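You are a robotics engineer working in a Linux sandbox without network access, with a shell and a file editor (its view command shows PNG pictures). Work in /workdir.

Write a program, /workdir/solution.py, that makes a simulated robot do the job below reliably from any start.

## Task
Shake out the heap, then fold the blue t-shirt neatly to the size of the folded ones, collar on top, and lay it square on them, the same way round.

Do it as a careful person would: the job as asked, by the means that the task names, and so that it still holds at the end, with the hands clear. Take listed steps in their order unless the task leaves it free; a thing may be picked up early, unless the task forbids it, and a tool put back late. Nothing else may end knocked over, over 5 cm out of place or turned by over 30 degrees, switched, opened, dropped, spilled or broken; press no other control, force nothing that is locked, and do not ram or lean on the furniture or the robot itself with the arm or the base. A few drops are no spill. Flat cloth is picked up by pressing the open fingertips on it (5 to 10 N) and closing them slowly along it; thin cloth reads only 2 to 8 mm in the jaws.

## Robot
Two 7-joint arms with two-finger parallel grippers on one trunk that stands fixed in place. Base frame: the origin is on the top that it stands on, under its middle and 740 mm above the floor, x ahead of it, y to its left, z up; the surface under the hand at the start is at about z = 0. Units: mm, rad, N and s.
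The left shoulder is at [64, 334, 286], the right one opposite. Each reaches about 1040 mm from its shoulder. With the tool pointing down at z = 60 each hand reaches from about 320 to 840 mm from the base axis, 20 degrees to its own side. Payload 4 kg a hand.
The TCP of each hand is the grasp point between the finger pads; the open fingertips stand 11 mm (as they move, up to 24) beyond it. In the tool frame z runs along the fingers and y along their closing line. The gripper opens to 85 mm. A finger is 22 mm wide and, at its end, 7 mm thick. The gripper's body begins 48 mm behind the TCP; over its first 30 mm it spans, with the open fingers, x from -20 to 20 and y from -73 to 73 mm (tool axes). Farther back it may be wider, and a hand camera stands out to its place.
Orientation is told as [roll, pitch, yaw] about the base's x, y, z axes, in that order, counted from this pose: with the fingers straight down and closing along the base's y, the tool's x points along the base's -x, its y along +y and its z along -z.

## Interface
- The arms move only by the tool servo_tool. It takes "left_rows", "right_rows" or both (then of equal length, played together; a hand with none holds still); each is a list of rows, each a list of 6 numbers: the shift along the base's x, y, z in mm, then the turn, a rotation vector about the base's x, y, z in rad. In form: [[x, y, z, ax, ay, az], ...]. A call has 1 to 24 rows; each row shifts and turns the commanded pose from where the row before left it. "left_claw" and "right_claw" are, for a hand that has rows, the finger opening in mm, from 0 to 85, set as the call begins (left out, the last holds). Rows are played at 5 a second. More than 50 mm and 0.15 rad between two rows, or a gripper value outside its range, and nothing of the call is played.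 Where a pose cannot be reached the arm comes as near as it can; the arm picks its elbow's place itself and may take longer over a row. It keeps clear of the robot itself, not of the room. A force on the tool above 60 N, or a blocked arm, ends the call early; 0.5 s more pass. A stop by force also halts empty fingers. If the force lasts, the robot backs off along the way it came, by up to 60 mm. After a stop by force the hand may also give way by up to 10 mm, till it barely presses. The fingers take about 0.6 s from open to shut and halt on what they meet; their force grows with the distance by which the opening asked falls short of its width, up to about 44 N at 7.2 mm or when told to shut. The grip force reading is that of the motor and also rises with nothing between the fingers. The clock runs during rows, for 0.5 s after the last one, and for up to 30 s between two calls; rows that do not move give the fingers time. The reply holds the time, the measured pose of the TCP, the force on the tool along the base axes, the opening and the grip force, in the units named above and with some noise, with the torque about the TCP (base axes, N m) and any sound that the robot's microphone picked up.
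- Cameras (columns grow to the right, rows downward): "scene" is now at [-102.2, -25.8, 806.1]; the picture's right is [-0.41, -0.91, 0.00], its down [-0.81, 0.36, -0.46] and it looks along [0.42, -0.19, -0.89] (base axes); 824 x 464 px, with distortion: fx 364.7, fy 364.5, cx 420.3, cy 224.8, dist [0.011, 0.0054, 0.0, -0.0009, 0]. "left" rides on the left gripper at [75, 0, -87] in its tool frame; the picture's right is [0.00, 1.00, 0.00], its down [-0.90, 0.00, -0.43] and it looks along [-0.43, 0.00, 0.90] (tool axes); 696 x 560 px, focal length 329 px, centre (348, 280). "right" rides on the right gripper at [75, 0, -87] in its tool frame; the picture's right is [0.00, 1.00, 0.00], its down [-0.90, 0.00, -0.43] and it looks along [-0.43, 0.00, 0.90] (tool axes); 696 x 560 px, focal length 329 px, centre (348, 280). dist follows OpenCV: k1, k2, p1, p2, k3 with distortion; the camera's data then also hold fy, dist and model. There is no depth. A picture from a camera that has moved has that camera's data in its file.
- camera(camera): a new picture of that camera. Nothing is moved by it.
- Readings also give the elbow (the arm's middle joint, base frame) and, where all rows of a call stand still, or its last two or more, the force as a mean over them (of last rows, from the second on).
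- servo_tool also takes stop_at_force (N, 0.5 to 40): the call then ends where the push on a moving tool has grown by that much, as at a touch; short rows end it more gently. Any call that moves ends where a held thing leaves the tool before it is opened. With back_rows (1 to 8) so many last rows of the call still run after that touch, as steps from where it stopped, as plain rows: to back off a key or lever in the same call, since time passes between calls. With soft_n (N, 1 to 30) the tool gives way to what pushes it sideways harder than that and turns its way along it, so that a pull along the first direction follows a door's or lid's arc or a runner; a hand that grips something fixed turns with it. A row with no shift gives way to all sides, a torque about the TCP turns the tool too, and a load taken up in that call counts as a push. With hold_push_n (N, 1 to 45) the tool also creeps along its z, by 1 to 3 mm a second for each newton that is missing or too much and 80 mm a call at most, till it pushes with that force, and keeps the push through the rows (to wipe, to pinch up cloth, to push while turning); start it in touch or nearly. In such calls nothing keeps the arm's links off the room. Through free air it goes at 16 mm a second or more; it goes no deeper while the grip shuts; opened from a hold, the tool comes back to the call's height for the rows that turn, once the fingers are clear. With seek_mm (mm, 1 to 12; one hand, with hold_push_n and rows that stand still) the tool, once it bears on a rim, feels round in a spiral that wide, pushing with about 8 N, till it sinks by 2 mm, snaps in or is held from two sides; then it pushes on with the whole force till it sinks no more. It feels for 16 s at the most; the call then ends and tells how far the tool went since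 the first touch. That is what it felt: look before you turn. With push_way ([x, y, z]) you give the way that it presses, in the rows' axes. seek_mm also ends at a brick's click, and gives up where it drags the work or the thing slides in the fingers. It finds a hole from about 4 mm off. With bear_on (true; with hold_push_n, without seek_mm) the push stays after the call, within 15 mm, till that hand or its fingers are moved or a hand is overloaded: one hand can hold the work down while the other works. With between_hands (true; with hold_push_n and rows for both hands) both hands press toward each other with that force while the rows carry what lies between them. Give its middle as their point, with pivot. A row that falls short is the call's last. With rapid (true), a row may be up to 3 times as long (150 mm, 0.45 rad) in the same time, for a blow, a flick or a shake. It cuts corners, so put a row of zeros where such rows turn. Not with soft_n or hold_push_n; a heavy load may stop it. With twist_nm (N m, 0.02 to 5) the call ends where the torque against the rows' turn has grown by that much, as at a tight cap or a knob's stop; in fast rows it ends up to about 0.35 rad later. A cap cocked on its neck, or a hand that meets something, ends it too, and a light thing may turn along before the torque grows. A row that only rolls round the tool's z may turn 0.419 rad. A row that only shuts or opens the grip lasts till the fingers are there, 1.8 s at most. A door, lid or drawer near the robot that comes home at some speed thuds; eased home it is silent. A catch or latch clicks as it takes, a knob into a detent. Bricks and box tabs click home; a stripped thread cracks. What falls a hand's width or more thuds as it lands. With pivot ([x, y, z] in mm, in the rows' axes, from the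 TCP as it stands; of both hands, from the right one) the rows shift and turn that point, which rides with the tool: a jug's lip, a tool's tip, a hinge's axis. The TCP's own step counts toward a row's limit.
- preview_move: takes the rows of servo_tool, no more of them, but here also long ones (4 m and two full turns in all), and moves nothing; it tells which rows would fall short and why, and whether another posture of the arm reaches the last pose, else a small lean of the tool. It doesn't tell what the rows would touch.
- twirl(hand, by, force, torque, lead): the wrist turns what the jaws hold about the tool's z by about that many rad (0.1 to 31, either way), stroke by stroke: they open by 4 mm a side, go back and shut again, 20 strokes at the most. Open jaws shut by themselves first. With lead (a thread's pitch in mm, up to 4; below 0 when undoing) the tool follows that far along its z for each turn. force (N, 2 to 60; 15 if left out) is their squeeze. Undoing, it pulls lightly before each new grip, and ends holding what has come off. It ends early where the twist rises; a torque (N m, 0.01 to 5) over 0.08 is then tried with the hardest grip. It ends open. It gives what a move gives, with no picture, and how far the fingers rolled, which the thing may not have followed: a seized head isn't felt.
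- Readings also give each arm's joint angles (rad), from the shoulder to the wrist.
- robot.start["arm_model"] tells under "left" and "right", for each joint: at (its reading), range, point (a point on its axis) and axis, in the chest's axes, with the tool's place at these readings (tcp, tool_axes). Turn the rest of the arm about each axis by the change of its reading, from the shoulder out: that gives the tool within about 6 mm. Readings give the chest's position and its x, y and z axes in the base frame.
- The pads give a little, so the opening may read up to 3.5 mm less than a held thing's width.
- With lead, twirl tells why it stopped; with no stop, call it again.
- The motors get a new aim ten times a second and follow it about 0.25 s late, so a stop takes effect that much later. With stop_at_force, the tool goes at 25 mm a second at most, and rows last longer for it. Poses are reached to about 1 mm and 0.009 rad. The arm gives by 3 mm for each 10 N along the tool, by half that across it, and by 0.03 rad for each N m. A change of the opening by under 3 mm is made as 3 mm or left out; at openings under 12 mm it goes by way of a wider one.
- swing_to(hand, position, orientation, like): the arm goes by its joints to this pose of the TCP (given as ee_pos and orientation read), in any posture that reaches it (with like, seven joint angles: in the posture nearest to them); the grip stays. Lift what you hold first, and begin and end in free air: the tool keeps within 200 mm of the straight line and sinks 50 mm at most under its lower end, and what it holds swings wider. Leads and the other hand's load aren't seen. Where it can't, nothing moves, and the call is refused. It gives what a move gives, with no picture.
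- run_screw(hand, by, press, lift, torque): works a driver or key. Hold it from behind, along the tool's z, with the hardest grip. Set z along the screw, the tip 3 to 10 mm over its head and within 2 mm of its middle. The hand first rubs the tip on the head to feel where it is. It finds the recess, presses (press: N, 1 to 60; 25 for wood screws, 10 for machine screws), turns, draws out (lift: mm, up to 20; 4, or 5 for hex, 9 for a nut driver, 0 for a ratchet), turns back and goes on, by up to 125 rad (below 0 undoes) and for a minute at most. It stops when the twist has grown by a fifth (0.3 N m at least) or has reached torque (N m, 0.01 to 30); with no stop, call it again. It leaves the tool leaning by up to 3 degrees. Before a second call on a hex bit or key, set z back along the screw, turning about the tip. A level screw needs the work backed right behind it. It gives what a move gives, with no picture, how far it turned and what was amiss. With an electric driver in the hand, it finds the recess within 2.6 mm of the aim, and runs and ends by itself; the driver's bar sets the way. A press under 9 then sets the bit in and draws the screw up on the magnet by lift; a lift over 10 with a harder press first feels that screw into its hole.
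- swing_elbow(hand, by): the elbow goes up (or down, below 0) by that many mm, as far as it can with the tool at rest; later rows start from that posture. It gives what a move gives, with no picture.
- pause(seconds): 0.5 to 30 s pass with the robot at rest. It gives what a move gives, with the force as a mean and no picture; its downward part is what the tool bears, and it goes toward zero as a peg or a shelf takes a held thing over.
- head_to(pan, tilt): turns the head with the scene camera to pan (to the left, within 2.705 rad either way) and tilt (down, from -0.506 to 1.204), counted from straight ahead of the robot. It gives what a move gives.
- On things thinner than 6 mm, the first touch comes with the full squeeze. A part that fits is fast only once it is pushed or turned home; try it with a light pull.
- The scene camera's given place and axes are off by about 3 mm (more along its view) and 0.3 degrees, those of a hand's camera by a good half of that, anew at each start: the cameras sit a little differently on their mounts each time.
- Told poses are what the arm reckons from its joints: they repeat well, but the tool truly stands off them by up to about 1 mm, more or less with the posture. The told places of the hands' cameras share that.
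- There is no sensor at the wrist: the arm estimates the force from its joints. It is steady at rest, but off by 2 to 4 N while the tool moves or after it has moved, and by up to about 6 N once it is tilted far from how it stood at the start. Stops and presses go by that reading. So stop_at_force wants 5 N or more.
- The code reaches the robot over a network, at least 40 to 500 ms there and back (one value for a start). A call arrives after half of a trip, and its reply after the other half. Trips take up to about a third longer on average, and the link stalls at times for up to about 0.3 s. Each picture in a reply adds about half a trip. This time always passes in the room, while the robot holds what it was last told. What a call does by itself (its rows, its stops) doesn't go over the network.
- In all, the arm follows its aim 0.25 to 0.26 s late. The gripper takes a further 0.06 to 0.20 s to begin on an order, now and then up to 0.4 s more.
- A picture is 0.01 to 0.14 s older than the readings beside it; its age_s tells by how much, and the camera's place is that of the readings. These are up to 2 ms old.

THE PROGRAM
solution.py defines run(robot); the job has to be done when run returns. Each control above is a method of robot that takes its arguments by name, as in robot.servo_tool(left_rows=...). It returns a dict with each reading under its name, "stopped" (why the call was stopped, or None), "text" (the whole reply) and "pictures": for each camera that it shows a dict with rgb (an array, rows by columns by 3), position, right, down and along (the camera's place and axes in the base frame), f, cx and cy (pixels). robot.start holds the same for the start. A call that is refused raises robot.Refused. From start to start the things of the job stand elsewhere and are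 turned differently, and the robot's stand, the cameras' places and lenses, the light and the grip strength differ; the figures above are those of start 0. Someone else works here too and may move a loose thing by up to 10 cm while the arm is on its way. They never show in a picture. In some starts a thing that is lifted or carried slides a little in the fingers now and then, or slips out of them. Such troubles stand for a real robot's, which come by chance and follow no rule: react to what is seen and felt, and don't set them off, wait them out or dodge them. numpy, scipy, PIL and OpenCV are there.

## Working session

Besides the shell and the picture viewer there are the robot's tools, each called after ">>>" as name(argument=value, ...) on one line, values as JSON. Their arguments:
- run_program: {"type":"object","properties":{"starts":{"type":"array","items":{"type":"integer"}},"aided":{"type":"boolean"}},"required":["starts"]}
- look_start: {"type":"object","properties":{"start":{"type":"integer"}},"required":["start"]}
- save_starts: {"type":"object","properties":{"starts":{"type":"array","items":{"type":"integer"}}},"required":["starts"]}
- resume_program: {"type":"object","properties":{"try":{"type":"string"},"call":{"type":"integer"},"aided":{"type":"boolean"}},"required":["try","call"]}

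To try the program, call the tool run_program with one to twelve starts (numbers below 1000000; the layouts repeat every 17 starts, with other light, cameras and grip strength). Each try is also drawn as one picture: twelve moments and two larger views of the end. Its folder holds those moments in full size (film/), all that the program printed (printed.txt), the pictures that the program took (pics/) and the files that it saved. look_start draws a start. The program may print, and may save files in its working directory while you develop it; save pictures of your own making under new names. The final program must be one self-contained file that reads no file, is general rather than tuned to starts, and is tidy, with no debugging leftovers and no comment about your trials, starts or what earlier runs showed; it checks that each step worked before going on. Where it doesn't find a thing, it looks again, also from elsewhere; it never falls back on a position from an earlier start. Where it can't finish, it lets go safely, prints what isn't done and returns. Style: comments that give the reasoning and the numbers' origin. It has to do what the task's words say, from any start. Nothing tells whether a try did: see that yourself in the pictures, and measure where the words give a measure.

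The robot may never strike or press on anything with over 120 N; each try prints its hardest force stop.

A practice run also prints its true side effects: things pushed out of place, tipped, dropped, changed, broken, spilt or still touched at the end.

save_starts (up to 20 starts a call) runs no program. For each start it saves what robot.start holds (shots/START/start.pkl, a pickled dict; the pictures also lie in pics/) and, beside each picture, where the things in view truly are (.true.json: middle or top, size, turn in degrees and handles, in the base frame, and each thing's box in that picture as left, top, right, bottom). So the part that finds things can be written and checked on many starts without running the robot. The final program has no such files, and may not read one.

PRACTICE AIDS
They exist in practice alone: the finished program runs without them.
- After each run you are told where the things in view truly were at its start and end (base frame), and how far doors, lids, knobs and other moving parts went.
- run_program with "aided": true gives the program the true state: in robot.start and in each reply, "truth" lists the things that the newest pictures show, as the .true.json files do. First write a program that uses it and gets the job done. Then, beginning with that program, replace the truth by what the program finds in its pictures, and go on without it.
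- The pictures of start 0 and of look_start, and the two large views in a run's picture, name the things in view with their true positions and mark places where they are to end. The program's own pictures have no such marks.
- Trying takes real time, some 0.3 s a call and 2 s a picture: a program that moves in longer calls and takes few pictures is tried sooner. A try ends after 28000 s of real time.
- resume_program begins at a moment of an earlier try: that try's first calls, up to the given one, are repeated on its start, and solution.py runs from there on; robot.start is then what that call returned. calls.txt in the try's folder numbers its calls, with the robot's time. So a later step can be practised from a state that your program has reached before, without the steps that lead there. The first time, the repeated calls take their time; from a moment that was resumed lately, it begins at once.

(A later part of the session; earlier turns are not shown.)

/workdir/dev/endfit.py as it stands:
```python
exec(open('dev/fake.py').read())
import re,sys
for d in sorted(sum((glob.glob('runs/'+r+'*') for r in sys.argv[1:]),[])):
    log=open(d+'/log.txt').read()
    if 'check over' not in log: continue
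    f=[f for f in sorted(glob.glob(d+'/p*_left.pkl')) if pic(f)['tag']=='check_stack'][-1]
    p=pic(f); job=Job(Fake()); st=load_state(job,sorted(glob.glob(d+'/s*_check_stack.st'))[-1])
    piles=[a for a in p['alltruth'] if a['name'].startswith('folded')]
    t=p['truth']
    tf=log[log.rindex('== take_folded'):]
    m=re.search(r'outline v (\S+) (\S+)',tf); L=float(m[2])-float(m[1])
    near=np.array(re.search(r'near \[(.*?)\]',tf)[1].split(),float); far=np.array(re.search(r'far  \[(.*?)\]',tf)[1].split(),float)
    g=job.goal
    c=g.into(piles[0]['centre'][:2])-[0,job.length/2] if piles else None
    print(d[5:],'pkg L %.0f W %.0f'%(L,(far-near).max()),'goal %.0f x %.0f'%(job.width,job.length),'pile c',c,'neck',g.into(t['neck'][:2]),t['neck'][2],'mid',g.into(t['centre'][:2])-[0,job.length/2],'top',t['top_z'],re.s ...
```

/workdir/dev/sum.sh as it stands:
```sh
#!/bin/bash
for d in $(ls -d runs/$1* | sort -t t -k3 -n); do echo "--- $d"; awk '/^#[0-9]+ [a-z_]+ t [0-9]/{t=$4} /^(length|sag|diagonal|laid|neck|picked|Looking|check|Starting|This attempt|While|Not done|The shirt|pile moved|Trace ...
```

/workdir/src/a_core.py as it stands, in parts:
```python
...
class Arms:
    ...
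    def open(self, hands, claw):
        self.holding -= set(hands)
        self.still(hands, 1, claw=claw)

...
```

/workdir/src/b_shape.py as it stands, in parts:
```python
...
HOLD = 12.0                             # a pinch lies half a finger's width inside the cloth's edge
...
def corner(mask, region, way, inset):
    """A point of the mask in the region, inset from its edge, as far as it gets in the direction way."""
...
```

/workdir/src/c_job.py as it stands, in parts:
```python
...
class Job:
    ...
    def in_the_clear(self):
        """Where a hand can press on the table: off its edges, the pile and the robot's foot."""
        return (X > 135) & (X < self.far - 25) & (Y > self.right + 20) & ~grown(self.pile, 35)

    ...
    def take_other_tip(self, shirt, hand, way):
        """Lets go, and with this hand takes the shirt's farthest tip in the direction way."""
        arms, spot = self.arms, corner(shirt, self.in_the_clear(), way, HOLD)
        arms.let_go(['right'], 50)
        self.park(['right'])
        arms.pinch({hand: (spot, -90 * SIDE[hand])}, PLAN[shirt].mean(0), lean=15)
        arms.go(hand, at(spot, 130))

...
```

```bash
cd /workdir; d=runs/038_start106; head -12 $d/calls.txt | cut -c1-300; ls $d/pics | head -8; cat $d/pics/$(ls $d/pics | grep json | tail -1); echo; cat $d/printed.txt; ls $d/film
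```

```text
1 4.5 s swing_to
2 17.9 s swing_to
3 19.6 s head_to
4 19.9 s camera
5 20.2 s camera
6 20.6 s camera
7 21.9 s servo_tool
8 22.1 s camera
9 23.5 s servo_tool
10 23.7 s camera
11 24.1 s camera
12 27.2 s servo_tool
000_left.json
000_left.png
000_right.json
000_right.png
000_scene.json
000_scene.png
005_scene.json
005_scene.png
{"position": [-95.0, -13.3, 809.2], "right": [-0.2007, -0.9796, 0.0], "down": [-0.8501, 0.1742, -0.497], "along": [0.4869, -0.0998, -0.8677], "f": 318.7, "cx": 420.3, "cy": 224.8, "fy": 318.5, "dist": [0.011, 0.0054, 0.0, -0.0009, 0], "model": "radial", "age_s": 0.021}
calls 200 t 406.2 real 2672
00_0s.png
01_46s.png
02_73s.png
03_97s.png
04_133s.png
05_171s.png
06_214s.png
07_241s.png
08_304s.png
09_355s.png
10_369s.png
11_406s.png
```

```bash
cd /workdir && d=runs/038_start106; ls $d/pics | grep png | tr '\n' ' '; echo; ls $d/*.pkl | wc -l; ls $d/*.pkl | tail -8; python3 - <<'P'
import re
s=open('src/c_job.py').read()
s=s.replace("""        arms, spot = self.arms, corner(shirt, self.in_the_clear(), way, HOLD)
""","""        # The last 100 mm before the table's right edge are too far across for the left arm.
        arms, spot = self.arms, corner(shirt, self.in_the_clear() & (Y > self.right + 100), way, HOLD)
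""")
open('src/c_job.py','w').write(s)
P
python3 dev/build.py
```

```text
000_left.png 000_right.png 000_scene.png 005_scene.png 006_left.png 007_right.png 009_left.png 011_left.png 012_scene.png 022_scene.png 024_left.png 026_left.png 027_scene.png 029_left.png 040_scene.png 042_right.png 044_right.png 045_scene.png 047_right.png 061_scene.png 073_scene.png 075_left.png 077_left.png 078_scene.png 080_left.png 093_scene.png 101_scene.png 103_scene.png 107_scene.png 111_scene.png 118_scene.png 120_scene.png 124_scene.png 128_scene.png 135_scene.png 137_scene.png 139_scene.png 141_scene.png 145_scene.png 147_scene.png 151_scene.png 162_left.png 164_scene.png 174_scene.png 176_left.png 178_left.png 180_left.png 182_left.png 196_left.png 199_scene.png 201_scene.png 203_scene.png 205_scene.png 213_scene.png 
51
runs/038_start106/p160_left.pkl
runs/038_start106/p162_left.pkl
runs/038_start106/p174_left.pkl
runs/038_start106/p177_scene.pkl
runs/038_start106/p179_scene.pkl
runs/038_start106/p181_scene.pkl
runs/038_start106/p183_scene.pkl
runs/038_start106/p191_scene.pkl
built
```

>>> run_program(starts=[109,110,111,112,113,114,115,116,117,118,119,120], aided=true)

```text
start 109: the program ran to its end; ended at 1048 s after 541 calls; force stops 0; side effects: none; picture: runs/039_start109/film.png
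truly, at the start (base frame, mm): blue t-shirt middle [234.0, -218.0, 36.0], its own corners (two of the hem, then the upper outer ends) [[312.0, -222.0, 2.0], [232.0, -244.0, 5.0], [232.0, -120.0, 1.0], [295.0, -290.0, 2.0]], the middle of its top edge [148.0, -165.0, 5.0], 17% lying open; white bead middle [245.0, -540.0, 23.0], turned 90.0 degrees; red bead middle [245.0, -600.0, 23.0], turned 90.0 degrees; lure parts board middle [150.0, -570.0, 14.0], turned 90.0 degrees
truly, at the end (base frame, mm): blue t-shirt middle [356.0, 312.0, 57.0], its own corners (two of the hem, then the upper outer ends) [[251.0, 294.0, 43.0], [292.0, 406.0, 46.0], [328.0, 309.0, 46.0], [310.0, 352.0, 73.0]], the middle of its top edge [237.0, 335.0, 43.0], 27% lying open; folded blue t-shirt middle [347.0, 307.0, 31.0], turned 79.0 degrees; folded blue t-shirt middle [336.0, 311.0, 10.0], turned 77.0 degrees; white bead middle [245.0, -540.0, 23.0], turned 90.0 degrees; red bead middle [245.0, -600.0, 23.0], turned 90.0 degrees; lure propeller middle [183.0, -570.0, 26.0], turned 90.0 degrees
calls 541 t 1048.1 real 5007

start 110: the program ran to its end; ended at 338 s after 156 calls; force stops 0; side effects: none; picture: runs/039_start110/film.png
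truly, at the start (base frame, mm): blue t-shirt middle [234.0, -218.0, 36.0], its own corners (two of the hem, then the upper outer ends) [[312.0, -222.0, 2.0], [232.0, -244.0, 5.0], [232.0, -120.0, 1.0], [295.0, -290.0, 2.0]], the middle of its top edge [148.0, -165.0, 5.0], 17% lying open; white bead middle [245.0, -540.0, 23.0], turned 90.0 degrees; red bead middle [245.0, -600.0, 23.0], turned 90.0 degrees; lure propeller middle [183.0, -570.0, 26.0], turned 90.0 degrees; lure parts board middle [150.0, -570.0, 14.0], turned 90.0 degrees; striped lure body middle [57.0, -540.0, 36.0], turned 90.0 degrees
truly, at the end (base frame, mm): blue t-shirt middle [335.0, 315.0, 56.0], its own corners (two of the hem, then the upper outer ends) [[234.0, 221.0, 42.0], [232.0, 375.0, 45.0], [298.0, 287.0, 47.0], [289.0, 328.0, 66.0]], the middle of its top edge [215.0, 276.0, 41.0], 28% lying open; folded blue t-shirt middle [328.0, 317.0, 31.0], turned 104.0 degrees; folded blue t-shirt middle [318.0, 305.0, 10.0], turned 102.0 degrees; white bead middle [245.0, -540.0, 23.0], turned 90.0 degrees; red bead middle [245.0, -600.0, 23.0], turned 90.0 degrees; lure propeller middle [183.0, -570.0, 26.0], turned 90.0 degrees
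calls 156 t 337.7 real 1963

start 111: the program ran to its end; ended at 921 s after 498 calls; force stops 0; side effects: none; picture: runs/039_start111/film.png
truly, at the start (base frame, mm): blue t-shirt middle [254.0, -202.0, 36.0], its own corners (two of the hem, then the upper outer ends) [[176.0, -198.0, 2.0], [256.0, -176.0, 5.0], [256.0, -300.0, 1.0], [193.0, -130.0, 2.0]], the middle of its top edge [340.0, -255.0, 5.0], 17% lying open; white bead middle [245.0, -540.0, 23.0], turned 90.0 degrees; red bead middle [245.0, -600.0, 23.0], turned 90.0 degrees; lure parts board middle [150.0, -570.0, 14.0], turned 90.0 degrees; striped lure body middle [57.0, -540.0, 36.0], turned 90.0 degrees; folded blue t-shirt middle [332.0, 232.0, 31.0], turned 83.0 degrees; wire stop middle [57.0, -600.0, 23.0], turned 90.0 degrees
truly, at the end (base frame, mm): blue t-shirt middle [372.0, -166.0, 25.0], its own corners (two of the hem, then the upper outer ends) [[360.0, -100.0, 69.0], [302.0, -223.0, 2.0], [392.0, -380.0, 7.0], [275.0, -81.0, 1.0]], the middle of its top edge [340.0, -143.0, 1.0], 26% lying open; folded blue t-shirt middle [333.0, 229.0, 31.0], turned 86.0 degrees; folded blue t-shirt middle [325.0, 231.0, 10.0], turned 83.0 degrees; white bead middle [245.0, -540.0, 23.0], turned 90.0 degrees; red bead middle [245.0, -600.0, 23.0], turned 90.0 degrees; lure propeller middle [183.0, -570.0, 26.0], turned 90.0 degrees
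calls 498 t 920.7 real 4790

start 112: the program ran to its end; ended at 314 s after 140 calls; force stops 0; side effects: none; picture: runs/039_start112/film.png
truly, at the start (base frame, mm): blue t-shirt middle [181.0, -156.0, 36.0], its own corners (two of the hem, then the upper outer ends) [[176.0, -82.0, 1.0], [206.0, -128.0, 2.0], [191.0, -256.0, 1.0], [112.0, -111.0, 5.0]], the middle of its top edge [173.0, -189.0, 52.0], 17% lying open; folded blue t-shirt middle [333.0, 239.0, 31.0], turned 94.0 degrees; folded blue t-shirt middle [322.0, 232.0, 10.0], turned 91.0 degrees; lure parts board middle [100.0, -520.0, 14.0], turned 90.0 degrees
truly, at the end (base frame, mm): blue t-shirt middle [339.0, 233.0, 58.0], its own corners (two of the hem, then the upper outer ends) [[233.0, 168.0, 43.0], [253.0, 306.0, 53.0], [325.0, 234.0, 58.0], [295.0, 240.0, 80.0]], the middle of its top edge [215.0, 236.0, 42.0], 28% lying open; folded blue t-shirt middle [337.0, 239.0, 31.0], turned 94.0 degrees; folded blue t-shirt middle [326.0, 231.0, 10.0], turned 92.0 degrees; white bead middle [195.0, -490.0, 23.0], turned 90.0 degrees; red bead middle [195.0, -550.0, 23.0], turned 90.0 degrees
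calls 140 t 314.3 real 1722

start 113: the program ran to its end; ended at 810 s after 436 calls; force stops 0; side effects: none; picture: runs/039_start113/film.png
truly, at the start (base frame, mm): blue t-shirt middle [254.0, -202.0, 36.0], its own corners (two of the hem, then the upper outer ends) [[176.0, -198.0, 2.0], [256.0, -176.0, 5.0], [256.0, -300.0, 1.0], [193.0, -130.0, 2.0]], the middle of its top edge [340.0, -256.0, 5.0], 17% lying open; red bead middle [245.0, -600.0, 23.0], turned 90.0 degrees; white bead middle [245.0, -540.0, 23.0], turned 90.0 degrees; lure parts board middle [150.0, -570.0, 14.0], turned 90.0 degrees
truly, at the end (base frame, mm): blue t-shirt middle [340.0, 299.0, 53.0], its own corners (two of the hem, then the upper outer ends) [[239.0, 199.0, 23.0], [297.0, 419.0, 34.0], [276.0, 340.0, 58.0], [268.0, 305.0, 63.0]], the middle of its top edge [224.0, 302.0, 30.0], 33% lying open; folded blue t-shirt middle [345.0, 308.0, 10.0], turned 83.0 degrees; white bead middle [245.0, -540.0, 23.0], turned 90.0 degrees; red bead middle [245.0, -600.0, 23.0], turned 90.0 degrees; lure propeller middle [183.0, -570.0, 26.0], turned 90.0 degrees
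calls 436 t 809.7 real 3333

start 114: the program ran to its end; ended at 367 s after 183 calls; force stops 0; side effects: none; picture: runs/039_start114/film.png
truly, at the start (base frame, mm): blue t-shirt middle [257.0, -215.0, 36.0], its own corners (two of the hem, then the upper outer ends) [[262.0, -288.0, 1.0], [232.0, -242.0, 2.0], [247.0, -114.0, 1.0], [326.0, -259.0, 5.0]], the middle of its top edge [265.0, -181.0, 52.0], 17% lying open; white bead middle [245.0, -540.0, 23.0], turned 90.0 degrees; red bead middle [245.0, -600.0, 23.0], turned 90.0 degrees; lure parts board middle [150.0, -570.0, 14.0], turned 90.0 degrees; folded blue t-shirt middle [348.0, 243.0, 31.0], turned 93.0 degrees; striped lure body middle [57.0, -540.0, 36.0], turned 90.0 degrees
truly, at the end (base frame, mm): blue t-shirt middle [363.0, 235.0, 57.0], its own corners (two of the hem, then the upper outer ends) [[260.0, 165.0, 43.0], [260.0, 290.0, 50.0], [346.0, 203.0, 60.0], [294.0, 221.0, 67.0]], the middle of its top edge [245.0, 239.0, 43.0], 26% lying open; folded blue t-shirt middle [358.0, 243.0, 31.0], turned 94.0 degrees; folded blue t-shirt middle [346.0, 234.0, 10.0], turned 92.0 degrees; white bead middle [245.0, -540.0, 23.0], turned 90.0 degrees; red bead middle [245.0, -600.0, 23.0], turned 90.0 degrees; lure propeller middle [183.0, -570.0, 26.0], turned 90.0 degrees
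calls 183 t 367.4 real 2264

start 115: the program ran to its end; ended at 383 s after 192 calls; force stops 0; side effects: none; picture: runs/039_start115/film.png
truly, at the start (base frame, mm): blue t-shirt middle [234.0, -219.0, 36.0], its own corners (two of the hem, then the upper outer ends) [[312.0, -222.0, 2.0], [232.0, -244.0, 5.0], [232.0, -120.0, 1.0], [295.0, -290.0, 2.0]], the middle of its top edge [148.0, -165.0, 5.0], 17% lying open; white bead middle [245.0, -540.0, 23.0], turned 90.0 degrees; lure parts board middle [150.0, -570.0, 14.0], turned 90.0 degrees; folded blue t-shirt middle [374.0, 291.0, 31.0], turned 91.0 degrees; folded blue t-shirt middle [366.0, 287.0, 10.0], turned 89.0 degrees
truly, at the end (base frame, mm): blue t-shirt middle [383.0, 290.0, 57.0], its own corners (two of the hem, then the upper outer ends) [[275.0, 277.0, 43.0], [292.0, 364.0, 48.0], [360.0, 272.0, 57.0], [346.0, 334.0, 76.0]], the middle of its top edge [265.0, 268.0, 45.0], 25% lying open; folded blue t-shirt middle [382.0, 291.0, 31.0], turned 92.0 degrees; folded blue t-shirt middle [373.0, 285.0, 10.0], turned 90.0 degrees; white bead middle [245.0, -540.0, 23.0], turned 90.0 degrees; red bead middle [245.0, -600.0, 23.0], turned 90.0 degrees; lure propeller middle [183.0, -570.0, 26.0], turned 90.0 degrees
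calls 192 t 382.9 real 2244

start 116: the program ran to its end; ended at 324 s after 132 calls; force stops 0; side effects: none; picture: runs/039_start116/film.png
truly, at the start (base frame, mm): blue t-shirt middle [231.0, -206.0, 36.0], its own corners (two of the hem, then the upper outer ends) [[226.0, -132.0, 1.0], [256.0, -178.0, 2.0], [241.0, -306.0, 1.0], [162.0, -161.0, 5.0]], the middle of its top edge [223.0, -239.0, 52.0], 17% lying open; white bead middle [245.0, -540.0, 23.0], turned 90.0 degrees; red bead middle [245.0, -600.0, 23.0], turned 90.0 degrees; lure parts board middle [150.0, -570.0, 14.0], turned 90.0 degrees; lure propeller middle [120.0, -570.0, 26.0], turned 90.0 degrees
truly, at the end (base frame, mm): blue t-shirt middle [342.0, 271.0, 57.0], its own corners (two of the hem, then the upper outer ends) [[244.0, 214.0, 43.0], [275.0, 318.0, 45.0], [322.0, 295.0, 55.0], [272.0, 269.0, 65.0]], the middle of its top edge [208.0, 269.0, 30.0], 28% lying open; folded blue t-shirt middle [338.0, 270.0, 31.0], turned 89.0 degrees; folded blue t-shirt middle [329.0, 267.0, 10.0], turned 86.0 degrees; white bead middle [245.0, -540.0, 23.0], turned 90.0 degrees; red bead middle [245.0, -600.0, 23.0], turned 90.0 degrees; lure propeller middle [183.0, -570.0, 26.0], turned 90.0 degrees
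calls 132 t 324.3 real 1782

start 117: the program ran to its end; ended at 433 s after 215 calls; force stops 0; side effects: none; picture: runs/039_start117/film.png
truly, at the start (base frame, mm): blue t-shirt middle [257.0, -215.0, 36.0], its own corners (two of the hem, then the upper outer ends) [[262.0, -288.0, 1.0], [232.0, -242.0, 2.0], [247.0, -114.0, 1.0], [326.0, -259.0, 5.0]], the middle of its top edge [265.0, -181.0, 52.0], 17% lying open; red bead middle [245.0, -600.0, 23.0], turned 90.0 degrees; white bead middle [245.0, -540.0, 23.0], turned 90.0 degrees; lure parts board middle [150.0, -570.0, 14.0], turned 90.0 degrees
truly, at the end (base frame, mm): blue t-shirt middle [339.0, 273.0, 57.0], its own corners (two of the hem, then the upper outer ends) [[210.0, 252.0, 43.0], [268.0, 366.0, 50.0], [295.0, 275.0, 53.0], [281.0, 292.0, 69.0]], the middle of its top edge [227.0, 304.0, 43.0], 26% lying open; folded blue t-shirt middle [326.0, 280.0, 31.0], turned 73.0 degrees; folded blue t-shirt middle [316.0, 280.0, 10.0], turned 71.0 degrees; white bead middle [245.0, -540.0, 23.0], turned 90.0 degrees; red bead middle [245.0, -600.0, 23.0], turned 90.0 degrees; lure propeller middle [183.0, -570.0, 26.0], turned 90.0 degrees
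calls 215 t 432.5 real 2462

start 118: the program ran to its end; ended at 337 s after 165 calls; force stops 0; side effects: none; picture: runs/039_start118/film.png
truly, at the start (base frame, mm): blue t-shirt middle [234.0, -219.0, 36.0], its own corners (two of the hem, then the upper outer ends) [[312.0, -222.0, 2.0], [232.0, -244.0, 5.0], [232.0, -120.0, 1.0], [295.0, -290.0, 2.0]], the middle of its top edge [148.0, -165.0, 5.0], 17% lying open; red bead middle [245.0, -600.0, 23.0], turned 90.0 degrees; white bead middle [245.0, -540.0, 23.0], turned 90.0 degrees; lure parts board middle [150.0, -570.0, 14.0], turned 90.0 degrees; folded blue t-shirt middle [329.0, 203.0, 31.0], turned 81.0 degrees
truly, at the end (base frame, mm): blue t-shirt middle [340.0, 192.0, 58.0], its own corners (two of the hem, then the upper outer ends) [[209.0, 125.0, 42.0], [262.0, 269.0, 50.0], [335.0, 188.0, 46.0], [290.0, 203.0, 73.0]], the middle of its top edge [216.0, 217.0, 42.0], 26% lying open; folded blue t-shirt middle [333.0, 202.0, 31.0], turned 82.0 degrees; folded blue t-shirt middle [324.0, 206.0, 10.0], turned 79.0 degrees; white bead middle [245.0, -540.0, 23.0], turned 90.0 degrees; red bead middle [245.0, -600.0, 23.0], turned 90.0 degrees; lure propeller middle [183.0, -570.0, 26.0], turned 90.0 degrees
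calls 165 t 337.1 real 1984

start 119: the program ran to its end; ended at 999 s after 531 calls; force stops 0; side effects: none; picture: runs/039_start119/film.png
truly, at the start (base frame, mm): blue t-shirt middle [231.0, -206.0, 36.0], its own corners (two of the hem, then the upper outer ends) [[226.0, -132.0, 1.0], [256.0, -178.0, 2.0], [241.0, -306.0, 1.0], [162.0, -161.0, 5.0]], the middle of its top edge [223.0, -239.0, 52.0], 17% lying open; lure parts board middle [150.0, -570.0, 14.0], turned 90.0 degrees
truly, at the end (base frame, mm): blue t-shirt middle [378.0, -157.0, 25.0], its own corners (two of the hem, then the upper outer ends) [[420.0, -188.0, 1.0], [385.0, -176.0, 2.0], [301.0, -59.0, 8.0], [413.0, -116.0, 29.0]], the middle of its top edge [326.0, -167.0, 57.0], 23% lying open; folded blue t-shirt middle [401.0, 305.0, 31.0], turned 106.0 degrees; folded blue t-shirt middle [391.0, 292.0, 10.0], turned 103.0 degrees; white bead middle [245.0, -540.0, 23.0], turned 90.0 degrees; red bead middle [245.0, -600.0, 23.0], turned 90.0 degrees; lure propeller middle [183.0, -570.0, 26.0], turned 90.0 degrees
calls 531 t 998.6 real 4953

start 120: the program ran to its end; ended at 432 s after 189 calls; force stops 0; side effects: none; picture: runs/039_start120/film.png
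truly, at the start (base frame, mm): blue t-shirt middle [234.0, -219.0, 36.0], its own corners (two of the hem, then the upper outer ends) [[312.0, -222.0, 2.0], [232.0, -244.0, 5.0], [232.0, -120.0, 1.0], [295.0, -290.0, 2.0]], the middle of its top edge [148.0, -165.0, 5.0], 17% lying open; white bead middle [245.0, -540.0, 23.0], turned 90.0 degrees; red bead middle [245.0, -600.0, 23.0], turned 90.0 degrees; lure parts board middle [150.0, -570.0, 14.0], turned 90.0 degrees; folded blue t-shirt middle [348.0, 193.0, 31.0], turned 99.0 degrees; striped lure body middle [57.0, -540.0, 36.0], turned 90.0 degrees; folded blue t-shirt middle [337.0, 181.0, 10.0], turned 97.0 degrees; wire stop middle [57.0, -600.0, 23.0], turned 90.0 degrees
truly, at the end (base frame, mm): blue t-shirt middle [359.0, 194.0, 57.0], its own corners (two of the hem, then the upper outer ends) [[250.0, 151.0, 43.0], [257.0, 253.0, 44.0], [342.0, 160.0, 51.0], [310.0, 195.0, 75.0]], the middle of its top edge [242.0, 183.0, 43.0], 27% lying open; folded blue t-shirt middle [354.0, 194.0, 31.0], turned 100.0 degrees; folded blue t-shirt middle [343.0, 182.0, 10.0], turned 98.0 degrees; white bead middle [245.0, -540.0, 23.0], turned 90.0 degrees; red bead middle [245.0, -600.0, 23.0], turned 90.0 degrees; lure propeller middle [183.0, -570.0, 26.0], turned 90.0 degrees
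calls 189 t 431.4 real 2458
```

```bash
cd /workdir; cp -r src dev/src_v11; dev/sum.sh 039 | grep -v "^\[[0-9.]*\] neck" | sed 's/grips.*//' | cut -c1-170; python3 dev/endfit.py 039 | cut -c1-220
```

```text
--- runs/039_start109
L276 L480 [90.6] diagonal 0 [309.9 -11.4] 45 88148.0
s0@350 s0@350 [127.1] laid [282.1 107.3] 34.1 print False [ 13. 110. 66.] 
s0@350 s0@350 [146.5] laid [374.7 138.8] 14.0 print False [ 30. 109. 17.] 
s0@350 s0@350 [159.6] This attempt is given up: a move was stopped: stopped in row 6 (left hand): the held thing left the tool; the commanded pose is now the measured one
L366 L477 [249.9] diagonal 3 [186.5 68.1] 69 101848.0
L531 [307.0] diagonal 0 [325. 0.9] 34 100932.0
s1@350 s2@350 [344.9] laid [484.1 84. ] -6.6 print False [ 5. 23. 0.] 
s53@341 s23@360 s13@366 s15@366 [387.4] laid [416.1 91.9] 0.8 print True [3. 4. 0.] 
s19@351 s20@351 [431.5] laid [415.1 100.9] 0.3 print False [3. 5. 0.] 
[432.7] laid [416.3 100.9] 0.5 print False [3. 5. 0.] 
[539.5] check over [ 4.1 16.9 -14.6 15.8] print off [-2.2 3.2] 7188.0
[539.5] This attempt is given up: the shirt does not lie square on the pile.
L465 L474 [622.2] diagonal 8 [461.7 56. ] 30 65868.0
L477 [673.9] diagonal 1 [223.8 -67.4] 58 117784.0
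[679.2] This attempt is given up: the left hand fell short of [ 199. -296. 7.].
L426 L477 [767.2] diagonal 3 [197.4 68.3] 68 103184.0
L540 [828.2] diagonal 0 [285.5 -16. ] 39 111280.0
s0@350 s0@350 [865.5] laid [444.1 72.1] -1.8 print False [2. 3. 0.] 
s27@361 s15@368 s15@368 [905.5] laid [423.2 93.4] -1.9 print True [4. 4. 0.] 
s30@345 s21@353 s18@359 s18@359 [939.4] laid [397.3 87.4] 3.2 print False [ 2. 3. 14.] 
[941.2] laid [414.9 86.5] 1.0 print False [ 3. 4. 12.] 
[1048.1] check over [-2.8 3.1 -3.6 12.9] print off [ -1.4 -18.7] 7820.0
[1048.1] The shirt lies folded on the pile.
--- runs/039_start110
L291 L483 [97.9] diagonal 0 [309.2 7.8] 42 86400.0
s13@350 s13@350 [131.9] laid [407.3 93.1] 8.5 print False [ 5. 25. 0.] 
s21@368 s14@373 s15@373 [176.7] laid [432.4 84.4] -3.9 print True [ 5. 11. 0.] 
s31@351 s21@360 s18@365 s18@365 [214.3] laid [391.9 84.6] 3.6 print False [ 2. 6. 11.] 
[216.5] laid [408.3 82.9] 1.6 print False [2. 5. 4.] 
[337.7] check over [ 8.4 -5.1 9.9 13.3] print off [-21.6 -13.7] 7976.0
[337.7] The shirt lies folded on the pile.
--- runs/039_start111
L249 L486 [87.8] diagonal 1 [332.7 -27.9] 44 85480.0
s0@350 s0@350 [112.8] laid [440.2 150.1] 13.7 print True [ 31. 111. 0.] 
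s0@350 s0@350 L519 [157.7] diagonal 1 [308.5 2. ] 48 96356.0
s0@350 s0@350 [184.4] laid [474.3 115.1] 8.9 print False [89. 71. 0.] 
s0@350 s0@350 L510 [229.4] diagonal 1 [300.3 14.9] 39 108816.0
s11@350 s9@350 [255.5] laid [324.8 85. ] 27.1 print True [12. 59. 57.] 
s3@350 s5@350 [275.3] laid [288.5 83.8] 35.7 print True [15. 79. 77.] 
s79@352 s60@377 s41@399 s32@410 [311.3] laid [554.2 158.1] -17.0 print False [ 14. 110. 81.] 
s29@410 s23@417 s19@423 s20@423 [333.4] laid [553.1 153. ] -16.5 print False [ 10. 108. 81.] 
s23@423 s19@428 s19@428 L456 [380.4] diagonal 1 [222.4 -5.9] 62 118872.0
s0@350 s0@350 [410.0] laid [504. 135.9] -2.8 print False [63. 65. 0.] 
s3@350 s3@350 L492 [456.5] diagonal 0 [450.5 71.7] 6 105908.0
L489 [507.1] diagonal 1 [424.1 24. ] 21 79112.0
s11@350 s11@350 [536.6] laid [546.3 98. ] -7.7 print True [23. 65. 0.] 
s50@300 s50@319 s36@338 s27@348 [572.5] laid [494.2 106.2] -7.1 print False [14. 19. 0.] 
s14@348 s12@348 [593.2] laid [492.9 108.2] -9.1 print False [10. 23. 0.] 
s16@358 s16@358 [625.6] laid [427.5 90.7] -2.5 print True [4. 3. 0.] 
s28@334 s20@342 s10@347 s10@347 [660.8] laid [436.6 96.8] -0.5 print False [8. 9. 0.] 
[661.8] laid [443.5 97.2] -0.4 print False [8. 9. 0.] 
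[744.9] This attempt is given up: the right hand fell short of [441. 151. 184.].
L435 L450 [838.2] diagonal 3 [534. 122.7] 12 63816.0
L477 [889.2] diagonal 5 [493.3 113.6] 32 65448.0
[907.7] This attempt is given up: the shirt would not lie flat.
[920.7] Not done: the shirt does not lie neatly folded on the pile.
--- runs/039_start112
L306 L468 [100.8] diagonal 0 [295.2 16.2] 37 89804.0
s8@350 s9@350 [131.1] laid [379.9 109.5] 10.9 print False [ 8. 31. 0.] 
s14@367 s14@367 [167.8] laid [391.4 87.6] 1.0 print True [4. 7. 8.] 
s13@330 s13@330 [203.8] laid [391.2 117.1] 1.7 print False [ 1. 7. 12.] 
[205.4] laid [396.1 116.9] 1.5 print False [ 2. 9. 12.] 
[314.3] check over [11. -3.5 7. 4.6] print off [-11. -27.1] 8508.0
[314.3] The shirt lies folded on the pile.
--- runs/039_start113
L234 L495 [106.2] diagonal 1 [290.2 -36.7] 50 97880.0
s1@350 s2@350 [140.1] laid [385.1 146.1] 19.4 print True [ 12. 104. 0.] 
s0@350 s0@350 L543 [190.6] diagonal 1 [309.1 7.6] 45 93616.0
s0@350 s0@350 [219.6] laid [405.8 97.5] 4.2 print False [ 4. 26. 5.] 
s13@361 s13@361 [249.7] laid [413.8 87.6] -1.2 print True [ 2. 36. 42.] 
s12@361 s11@361 [271.3] laid [412.9 87.3] -0.9 print True [ 2. 38. 26.] 
s0@348 s0@348 [302.5] laid [472.3 117.4] -4.2 print False [ 2. 25. 9.] 
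s0@348 s0@348 [324.4] laid [467.3 117.5] -3.8 print False [ 2. 27. 15.] 
s6@361 s5@361 [359.9] laid [447.9 82.5] -1.6 print True [ 5. 13. 0.] 
s28@329 s20@337 s17@342 s17@342 [399.2] laid [412.6 106.6] 3.9 print False [ 4. 15. 0.] 
[400.9] laid [457. 101.] 0.5 print False [ 3. 15. 0.] 
[519.5] check over [29.7 25.2 11.5 6.7] print off [-17.7 -21.3] 8100.0
[519.5] This attempt is given up: the shirt overhangs the pile.
[559.7] This attempt is given up: the cloth could not be pinched.
[599.0] This attempt is given up: the cloth could not be pinched.
[642.8] This attempt is given up: the cloth could not be pinched.
[682.4] This attempt is given up: the cloth could not be pinched.
[721.9] This attempt is given up: the cloth could not be pinched.
[761.6] This attempt is given up: the cloth could not be pinched.
[801.3] This attempt is given up: the cloth could not be pinched.
[809.7] Not done: the shirt does not lie neatly folded on the pile.
--- runs/039_start114
L345 L354 L408 [113.8] diagonal 7 [479.6 -14.2] 23 76464.0
L525 [166.2] diagonal 0 [307.7 -16.9] 33 109976.0
s0@350 s0@350 [193.4] laid [417.6 74.5] 6.7 print False [15. 17. 0.] 
s19@367 s17@367 [222.4] laid [404.6 70. ] 3.0 print True [3. 8. 0.] 
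s16@364 s16@364 [257.0] laid [427.4 97. ] -0.2 print False [1. 8. 0.] 
[258.4] laid [427.6 97. ] -0.3 print False [1. 8. 0.] 
[367.4] check over [13.1 -7.5 -6.1 11.6] print off [-11.8 -6.7] 8260.0
[367.4] The shirt lies folded on the pile.
--- runs/039_start115
L288 L492 [95.0] diagonal 0 [265.7 -58. ] 51 101188.0
s0@350 s0@350 [124.7] laid [441. 73.7] -1.6 print False [13. 20. 0.] 
s22@348 s20@354 s18@359 s17@359 [161.5] laid [411.6 75.8] 2.1 print True [3. 7. 1.] 
s32@349 s20@358 s15@363 s14@363 [195.1] laid [421.8 102. ] -2.4 print False [ 3. 16. 0.] 
s13@363 s13@363 [215.7] laid [419.3 100.2] -2.4 print False [ 3. 16. 0.] 
[217.1] laid [424.7 102.8] -0.2 print False [ 2. 18. 0.] 
s17@368 s17@368 [246.9] laid [419.1 82.8] -1.6 print True [2. 5. 0.] 
s17@354 s17@354 [276.7] laid [412.5 93.8] 1.0 print False [1. 8. 1.] 
[278.1] laid [421.2 93.2] 0.2 print False [2. 7. 0.] 
[382.9] check over [ 2. -8. 4. 6.] print off [-16.2 -18.4] 8200.0
[382.9] The shirt lies folded on the pile.
--- runs/039_start116
L270 L477 [111.1] diagonal 1 [288.3 -18.3] 45 100340.0
s0@350 s0@350 [153.0] laid [453.2 90.6] -2.4 print True [4. 3. 0.] 
s21@368 s17@373 s18@373 [194.3] laid [399. 79.] 2.1 print False [2. 4. 7.] 
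[196.9] laid [419.3 78.5] 0.7 print False [2. 4. 7.] 
[324.3] check over [ 4. 4. 10. 4.] print off [ -3.9 -25.7] 8004.0
[324.3] The shirt lies folded on the pile.
--- runs/039_start117
L354 L465 [93.2] diagonal 4 [179.8 47. ] 72 111072.0
L0 L0 L513 [195.1] diagonal 1 [262.5 -21. ] 41 119620.0
s0@350 s0@350 [235.7] laid [409. 73.3] 9.7 print False [ 7. 19. 0.] 
s22@368 s16@373 s19@373 [281.9] laid [432.4 84.9] -2.4 print True [5. 7. 0.] 
s37@356 s29@367 s27@374 s24@381 [319.5] laid [396. 68.9] 3.6 print False [2. 4. 0.] 
[321.1] laid [422.4 68. ] 0.9 print False [2. 3. 0.] 
[432.5] check over [ 0.1 -1.7 -8.5 16. ] print off [-11.7 -0.1] 8036.0
[432.5] The shirt lies folded on the pile.
--- runs/039_start118
L312 L495 [97.2] diagonal 0 [319. -8.] 40 96584.0
s0@350 s0@350 [124.4] laid [446.7 165.4] 6.9 print False [ 39. 117. 0.] 
s0@350 s0@350 L519 [173.5] diagonal 1 [291. -1.6] 50 111304.0
s3@350 s4@350 [201.6] laid [424.1 63.9] 6.1 print True [13. 9. 0.] 
s8@362 s10@362 [235.3] laid [463.6 82.3] -6.1 print False [ 5. 10. 0.] 
[236.5] laid [468.8 84.5] -5.5 print False [ 5. 10. 0.] 
[337.1] check over [ 6.3 -7.2 3.9 10.3] print off [-22.1 -5. ] 7612.0
[337.1] The shirt lies folded on the pile.
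--- runs/039_start119
L276 L480 [87.5] diagonal 0 [279.4 -21.1] 45 108168.0
s0@350 s0@350 [118.0] laid [420.6 75.8] 4.2 print True [10. 3. 6.] 
s7@361 s6@361 [150.4] laid [416.7 100.1] -1.0 print False [2. 5. 0.] 
[151.4] laid [419.8 102.1] 0.8 print False [2. 5. 0.] 
[247.8] check over [ -0.9 -0. -17.7 21.2] print off [-1.5 5. ] 8084.0
[247.8] This attempt is given up: the shirt does not lie square on the pile.
L450 L444 [326.8] diagonal 2 [547.8 74.6] -6 64876.0
L477 [383.5] diagonal 2 [189.9 -53.5] 61 107972.0
[389.0] This attempt is given up: the left hand fell short of [ 175. -283. 7.].
[391.7] While putting the shirt down: the left hand fell short of [ 184. -264. 280.].
[393.4] While putting the shirt down: the left hand fell short of [ 184. -264. 280.].
[395.2] While putting the shirt down: the left hand fell short of [ 184. -264. 280.].
[397.2] While lifting the left hand: a move was stopped: stopped in row 1 (left hand): the arm was blocked (arm near the other arm); the commanded pose is now the measure
L351 L504 [481.9] diagonal 0 [339. -17.4] 42 83644.0
s0@350 s0@350 [507.4] laid [275.5 87.7] 16.0 print True [14. 75. 64.] 
s0@350 s0@350 [526.6] laid [273.4 87.7] 15.9 print True [13. 92. 64.] 
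s0@300 s0@300 [557.5] laid [310.8 187.2] 7.2 print False [ 5. 173. 82.] 
s0@300 s0@300 [576.8] laid [305.6 191.2] 7.0 print False [ 9. 174. 82.] 
s0@300 s0@300 L495 [622.5] diagonal 3 [380.5 11.7] 38 88856.0
L510 [673.7] diagonal 9 [530.7 -73.2] 16 63700.0
L528 [733.1] diagonal 0 [234.8 -23. ] 51 120904.0
s11@350 s10@350 [760.7] laid [412.5 87.5] 2.6 print True [ 4. 13. 0.] 
s27@368 s16@374 s17@374 [790.6] laid [408.5 83.5] 0.4 print False [3. 4. 0.] 
[791.7] laid [422.3 83.6] -0.0 print False [3. 3. 0.] 
[885.9] check over [ -0. -1.2 -12.2 25.8] print off [-0.7 3. ] 8364.0
[885.9] This attempt is given up: the shirt does not lie square on the pile.
L438 L459 [964.1] pile moved [407. 316.1]
[964.1] diagonal 4 [385. 13.2] 46 79976.0
[984.9] This attempt is given up: the shirt would not lie flat.
[998.6] Not done: the shirt does not lie neatly folded on the pile.
--- runs/039_start120
L267 L474 [109.0] diagonal 4 [404.1 7.4] 30 74452.0
L504 [165.0] diagonal 3 [230.9 -73.1] 68 86424.0
L525 [226.8] diagonal 0 [262.1 -82.7] 50 117596.0
s4@350 s3@350 [262.4] laid [415.8 37.7] 1.7 print True [ 6. 11. 0.] 
s10@345 s10@345 [297.6] laid [403.9 50.7] 2.1 print False [ 2. 26. 0.] 
s7@345 s6@345 [319.7] laid [399.7 50.4] 2.0 print False [ 2. 11. 0.] 
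[321.3] laid [408.4 50.5] 1.8 print False [ 2. 11. 0.] 
[431.4] check over [ 3.9 1.4 -2.9 8.2] print off [ -7.8 -17.7] 8148.0
[431.4] The shirt lies folded on the pile.
039_start109 pkg L 237 W 190 goal 215 x 245 pile c [-1.   3.9] neck [ 4.9 13. ] 43.0 mid [ 5.7 11.8] top 83.0 over [-2.8  3.1 -3.6 12.9] print off [ -1.4 -18.7] 782
039_start110 pkg L 237 W 198 goal 215 x 240 pile c [-1.   4.4] neck [-21.3   5.8] 41.0 mid [-4.2 10.9] top 80.0 over [ 8.4 -5.1  9.9 13.3] print off [-21.6 -13.7] 797
039_start112 pkg L 241 W 202 goal 216 x 242 pile c [3.2 7. ] neck [4.2 6.2] 42.0 mid [-2.8  8.8] top 85.0 over [11.  -3.5  7.   4.6] print off [-11.  -27.1] 850
039_start113 pkg L 238 W 201 goal 216 x 241 pile c [2.6 5.8] neck [-14.   -1.6] 32.0 mid [-6.6 -6.3] top 80.0 over [29.7 25.2 11.5  6.7] print off [-17.7 -21.3] 810
039_start114 pkg L 242 W 187 goal 215 x 242 pile c [2.7 9.6] neck [ 2.8 17.5] 43.0 mid [-5.5 14.3] top 82.0 over [13.1 -7.5 -6.1 11.6] print off [-11.8  -6.7] 826
039_start115 pkg L 237 W 189 goal 214 x 240 pile c [-2.  8.] neck [-25.  11.] 45.0 mid [-3.  9.] top 83.0 over [ 2. -8.  4.  6.] print off [-16.2 -18.4] 8200.0
039_start116 pkg L 242 W 190 goal 210 x 242 pile c [-1.  5.] neck [-2. -4.] 30.0 mid [-0.  9.] top 84.0 over [ 4.  4. 10.  4.] print off [ -3.9 -25.7] 8004.0
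039_start117 pkg L 225 W 196 goal 214 x 241 pile c [0.  3.9] neck [-7.9 23. ] 43.0 mid [-2.6 18.4] top 78.0 over [ 0.1 -1.7 -8.5 16. ] print off [-11.7  -0.1] 803
039_start118 pkg L 227 W 193 goal 214 x 241 pile c [0.3 7.4] neck [-5.3 10.2] 42.0 mid [-8.3 16. ] top 82.0 over [ 6.3 -7.2  3.9 10.3] print off [-22.1  -5. ] 761
039_start119 pkg L 228 W 196 goal 215 x 241 pile c [-1.8  6.9] neck [ 6.1 22. ] 43.0 mid [ 5.7 25.7] top 79.0 over [ -0.   -1.2 -12.2  25.8] print off [-0.7  3. ] 8
039_start120 pkg L 242 W 197 goal 214 x 241 pile c [2.1 5.9] neck [ 7.1 14. ] 43.0 mid [ 1.4 10.9] top 81.0 over [ 3.9  1.4 -2.9  8.2] print off [ -7.8 -17.7] 814
```

```bash
cd /workdir && grep -n -B14 -A6 "fell short of" runs/039_start119/log.txt | head -70 | cut -c1-260; echo ======; grep -n -B10 -A3 "fell short of" runs/039_start109/log.txt | head -30 | cut -c1-260; echo ======; grep -n -B26 -A3 "fell short of" runs/039_start111/log.txt | head -50 | cut -c1-260
```

```text
523-#200 servo_tool t 378.1 real 2240 {'left_claw': 50} 1 
524-      l [466.7, 80.6, 77.2] F [0.96, 0.64, 0.57] op 50.1 0.1 [0.0, 0.7, -0.2, 2.0, -0.9, 0.6, 2.2]
525-#201 servo_tool t 379.5 real 2246 {} 4 
526-      l [466.6, 80.6, 204.3] F [1.5, -0.4, -0.6] op 50.1 0.0 [0.1, 0.4, -0.1, 1.9, -0.7, 0.9, 1.9]
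527-#202 swing_to t 382.2 real 2259 {'hand': 'left', 'position': [470.0, 338.21, 352.55], 'orientation': [0.0, 0.35, 1.57], 'like': [-0.5, 0.5, -0.5, 1.5, -0.3, 1.3, 1.6]} 0 
528-      l [469.5, 338.0, 352.9] F [0.5, -1.9, 0.4] op 50.1 0.0 [-0.6, 0.3, -0.5, 1.4, -0.2, 1.5, 1.7]
529-#203 head_to t 383.5 real 2264 {'pan': -0.2, 'tilt': 1.05} 0 
530-#204 camera t None real 2266 {'camera': 'scene'} 0 
531-      truth [[192.0, -37.0, 2.0], [190.0, -356.0, 8.0], [466.0, -398.0, 22.0], [452.0, 81.0, 3.0]] [372.0, -163.0, 2.0] 0.62 56.0
532-diagonal 2.351523 [189.9 -53.5] 61.0026257622531 107972.0
533-== take_sleeve @204 []
534-#205 servo_tool t 389.0 real 2288 {'left_claw': 32} 21 
535-      l [176.7, -259.8, 116.5] F [0.5, -0.8, 0.6] op 32.0 0.0 [1.7, 0.7, 0.2, 1.5, 0.2, 0.7, -1.1]
536-      >> left hand out of reach, approached as far as the arm can: row 17 (row 17: the arm would meet the robot's body; short by 22.0 mm and 0.035 rad)
537:This attempt is given up: the left hand fell short of [ 175. -283.    7.].
538-== put_down @205 []
539-#206 servo_tool t 389.9 real 2291 {} 2 
540-      l [176.7, -259.8, 116.6] F [0.53, -0.73, 0.39] op 32.0 0.1 [1.7, 0.7, 0.2, 1.5, 0.2, 0.7, -1.1]
541-      r [466.5, -403.1, 40.1] F [-1.01, 0.97, 0.86] op 2.3 10.6 [-0.9, 0.9, -0.6, 1.7, -0.1, 0.9, 2.2]
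542-#207 servo_tool t 391.7 real 2298 {} 6 
543-      l [176.5, -259.6, 169.4] F [1.6, -0.8, -1.0] op 32.0 0.0 [1.7, 0.7, 0.2, 1.4, 0.2, 0.8, -1.1]
544-      r [467.0, -403.3, 126.2] F [-0.5, 0.2, 1.8] op 2.3 10.9 [-0.9, 0.8, -0.6, 1.7, -0.2, 1.0, 2.1]
545-      >> left hand out of reach, approached as far as the arm can: row 2 (row 2: the arm would meet the other arm; short by 9.0 mm and 0.0 rad)
546:While putting the shirt down: the left hand fell short of [ 184. -264.  280.].
547-#208 servo_tool t 392.6 real 2302 {} 2 
548-      l [176.5, -259.5, 169.3] F [1.3, -0.92, -1.01] op 32.0 0.0 [1.7, 0.7, 0.2, 1.4, 0.2, 0.8, -1.1]
549-      r [466.9, -403.3, 126.3] F [-0.54, 0.24, 1.73] op 2.3 11.3 [-0.9, 0.8, -0.6, 1.7, -0.2, 1.0, 2.1]
550-#209 servo_tool t 393.4 real 2305 {} 4 
551-      l [176.6, -259.5, 169.3] F [1.2, -0.8, -1.0] op 32.0 0.0 [1.7, 0.7, 0.2, 1.4, 0.2, 0.8, -1.1]
552-      r [466.7, -402.9, 170.5] F [-0.7, -1.0, 1.2] op 2.3 10.8 [-0.9, 0.7, -0.6, 1.7, -0.2, 1.1, 2.1]
553-      >> left hand out of reach, approached as far as the arm can: row 1 (row 1: the arm would meet the other arm; short by 33.0 mm and 0.0 rad)
554:While putting the shirt down: the left hand fell short of [ 184. -264.  280.].
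555-#210 servo_tool t 394.4 real 2309 {} 2 
556-      l [176.5, -259.5, 169.4] F [1.32, -0.9, -0.99] op 32.0 0.1 [1.7, 0.7, 0.2, 1.4, 0.2, 0.8, -1.1]
557-      r [466.9, -403.2, 169.3] F [-0.7, -0.41, 1.01] op 2.3 10.9 [-0.9, 0.7, -0.6, 1.7, -0.2, 1.1, 2.1]
558-#211 servo_tool t 395.2 real 2312 {} 3 
559-      l [176.5, -259.5, 169.3] F [1.5, -0.7, -0.7] op 32.0 0.0 [1.7, 0.7, 0.2, 1.4, 0.2, 0.8, -1.1]
560-      r [467.0, -403.2, 213.8] F [-0.8, -0.2, -0.5] op 2.3 10.7 [-1.0, 0.6, -0.7, 1.6, -0.2, 1.2, 2.0]
561-      >> left hand out of reach, approached as far as the arm can: row 1 (row 1: the arm would meet the other arm; short by 44.0 mm and 0.0 rad)
562:While putting the shirt down: the left hand fell short of [ 184. -264.  280.].
563-#212 servo_tool t 396.5 real 2318 {'left_claw': 50, 'right_claw': 50} 1 
564-      l [176.5, -259.5, 169.2] F [1.3, -0.9, -0.99] op 50.1 0.1 [1.7, 0.7, 0.2, 1.4, 0.2, 0.8, -1.1]
565-      r [466.7, -403.1, 212.6] F [-0.57, -0.39, 0.05] op 50.1 0.0 [-1.0, 0.6, -0.7, 1.6, -0.2, 1.2, 2.0]
566-#213 servo_tool t 397.2 real 2320 {} 3 STOP stopped in row 1 (left hand): the arm was blocked (arm near the other arm); the commanded pose is now the measured one
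567-      l [176.5, -259.5, 169.2] F [1.4, -1.0, -1.2] op 50.1 0.0 [1.7, 0.7, 0.2, 1.4, 0.2, 0.8, -1.1]
568-      >> left hand out of reach, approached as far as the arm can: row 1 (row 1: the arm would meet the other arm; short by 30.0 mm and 0.0 rad)
======
907-#355 swing_to t 672.5 real 3405 {'hand': 'left', 'position': [470.0, 338.21, 352.55], 'orientation': [0.0, 0.35, 1.57], 'like': [-0.5, 0.5, -0.5, 1.5, -0.3, 1.3, 1.6]} 0 
908-      l [470.2, 338.4, 352.2] F [2.1, 2.5, -4.8] op 49.6 0.0 [-0.6, 0.3, -0.5, 1.4, -0.2, 1.5, 1.7]
909-#356 head_to t 673.9 real 3409 {'pan': -0.2, 'tilt': 1.05} 0 
910-#357 camera t None real 3411 {'camera': 'scene'} 0 
911-      truth [[259.0, -29.0, 2.0], [220.0, -346.0, 2.0], [464.0, -412.0, 23.0], [458.0, 80.0, 16.0]] [448.0, -172.0, 13.0] 0.61 61.0
912-diagonal 1.4942044 [223.8 -67.4] 58.648185119858724 117784.0
913-== take_sleeve @357 []
914-#358 servo_tool t 679.2 real 3435 {'left_claw': 32} 21 
915-      l [192.0, -291.7, 108.6] F [0.9, 3.7, -1.7] op 31.6 0.0 [1.4, 0.8, -0.2, 1.3, 0.6, 0.9, -1.4]
916-      >> left hand out of reach, approached as far as the arm can: row 18 (row 18: the arm would meet the other arm; short by 24.0 mm and 0.0 rad)
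917:This attempt is given up: the left hand fell short of [ 199. -296.    7.].
918-== put_down @358 []
919-#359 servo_tool t 680.9 real 3442 {} 2 
920-      l [192.3, -291.4, 108.8] F [1.06, 3.58, -1.62] op 31.6 0.1 [1.4, 0.8, -0.2, 1.3, 0.6, 0.9, -1.4]
======
1068-corners {'left': array([-68.2, 197.7]), 'right': array([ 67.9, 194.8])}
1069-#396 servo_tool t 726.2 real 4007 {'left_claw': 32, 'right_claw': 32} 17 
1070-      l [355.4, -105.0, 35.1] F [-1.3, -0.2, 1.7] op 32.8 0.4 [1.5, 0.8, 0.4, 1.8, 0.3, 0.4, -1.6]
1071-      r [513.6, -101.6, 34.7] F [-3.8, -0.4, -0.9] op 32.4 0.1 [0.1, 1.2, -0.6, 1.0, 0.4, 1.5, 2.5]
1072-#397 servo_tool t 727.4 real 4015 {'hold_push_n': 6, 'push_way': [0, 0, -1]} 3 
1073-      l [355.7, -105.0, 32.8] F [-0.75, 0.06, 3.62] op 32.8 0.9 [1.5, 0.8, 0.4, 1.8, 0.3, 0.4, -1.6]
1074-      r [514.0, -101.6, 32.4] F [-3.03, -1.5, 4.15] op 32.8 0.6 [0.1, 1.2, -0.6, 1.0, 0.4, 1.5, 2.5]
1075-#398 servo_tool t 728.7 real 4025 {'hold_push_n': 6, 'push_way': [0, 0, -1], 'left_claw': 0, 'right_claw': 0} 3 
1076-      l [355.5, -105.7, 33.4] F [-1.16, 0.73, 6.07] op 5.2 33.3 [1.5, 0.8, 0.4, 1.8, 0.3, 0.4, -1.5]
1077-      r [513.7, -100.8, 33.3] F [-4.24, -1.02, 6.54] op 4.9 32.9 [0.1, 1.2, -0.6, 1.0, 0.4, 1.5, 2.5]
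1078-== stack @398 []
1079-#399 servo_tool t 734.9 real 4068 {} 24 
1080-      l [345.8, 311.5, 307.3] F [0.9, -0.5, 0.5] op 4.3 32.8 [2.0, -0.9, 1.4, 1.7, 0.3, 1.7, 1.0]
1081-      r [321.6, 155.5, 306.7] F [-0.8, -1.0, -3.3] op 4.0 32.6 [0.5, 0.5, -0.5, 1.5, -0.3, 1.0, 0.6]
1082-#400 servo_tool t 736.8 real 4079 {} 3 
1083-      l [226.2, 329.7, 287.0] F [0.6, -1.1, -1.1] op 4.3 33.0 [1.8, -0.9, 1.4, 2.0, 0.2, 1.7, 1.0]
1084-      r [202.5, 173.6, 286.1] F [-1.7, -0.4, -3.9] op 3.6 33.1 [0.5, 0.4, -0.6, 1.7, -0.5, 0.8, 0.5]
1085-#401 servo_tool t 740.1 real 4116 {} 14 
1086-      l [468.9, 293.3, 63.6] F [5.3, 0.9, 11.1] op 4.0 32.6 [2.4, -1.4, 1.9, 1.4, 0.6, 1.6, 1.1]
1087-      r [447.3, 138.5, 69.5] F [-0.4, -0.9, 13.5] op 4.0 32.8 [0.3, 1.1, -0.5, 1.3, -0.3, 0.9, 0.9]
1088-#402 servo_tool t 743.4 real 4138 {'left_claw': 28, 'right_claw': 28} 1 
1089-      l [470.2, 292.4, 65.8] F [0.52, -0.13, 0.64] op 28.1 0.1 [2.4, -1.4, 1.9, 1.4, 0.6, 1.6, 1.1]
1090-      r [449.2, 138.4, 73.1] F [-1.64, -1.68, -1.19] op 28.4 0.0 [0.3, 1.0, -0.5, 1.3, -0.3, 0.9, 0.9]
1091-#403 servo_tool t 744.9 real 4145 {} 4 
1092-      l [470.6, 292.6, 193.1] F [1.8, 0.3, 0.1] op 28.1 0.1 [2.4, -1.2, 1.8, 1.3, 0.5, 1.8, 1.1]
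1093-      r [441.6, 137.6, 189.9] F [-1.4, -1.4, -2.2] op 28.4 0.1 [0.3, 0.9, -0.5, 1.2, -0.3, 1.1, 0.8]
1094:This attempt is given up: the right hand fell short of [441. 151. 184.].
1095-== put_down @403 []
1096-#404 servo_tool t 745.8 real 4145 {} 2 
1097-      l [470.6, 292.7, 192.5] F [1.84, 0.25, 0.1] op 28.1 0.1 [2.4, -1.2, 1.8, 1.3, 0.5, 1.8, 1.1]
```

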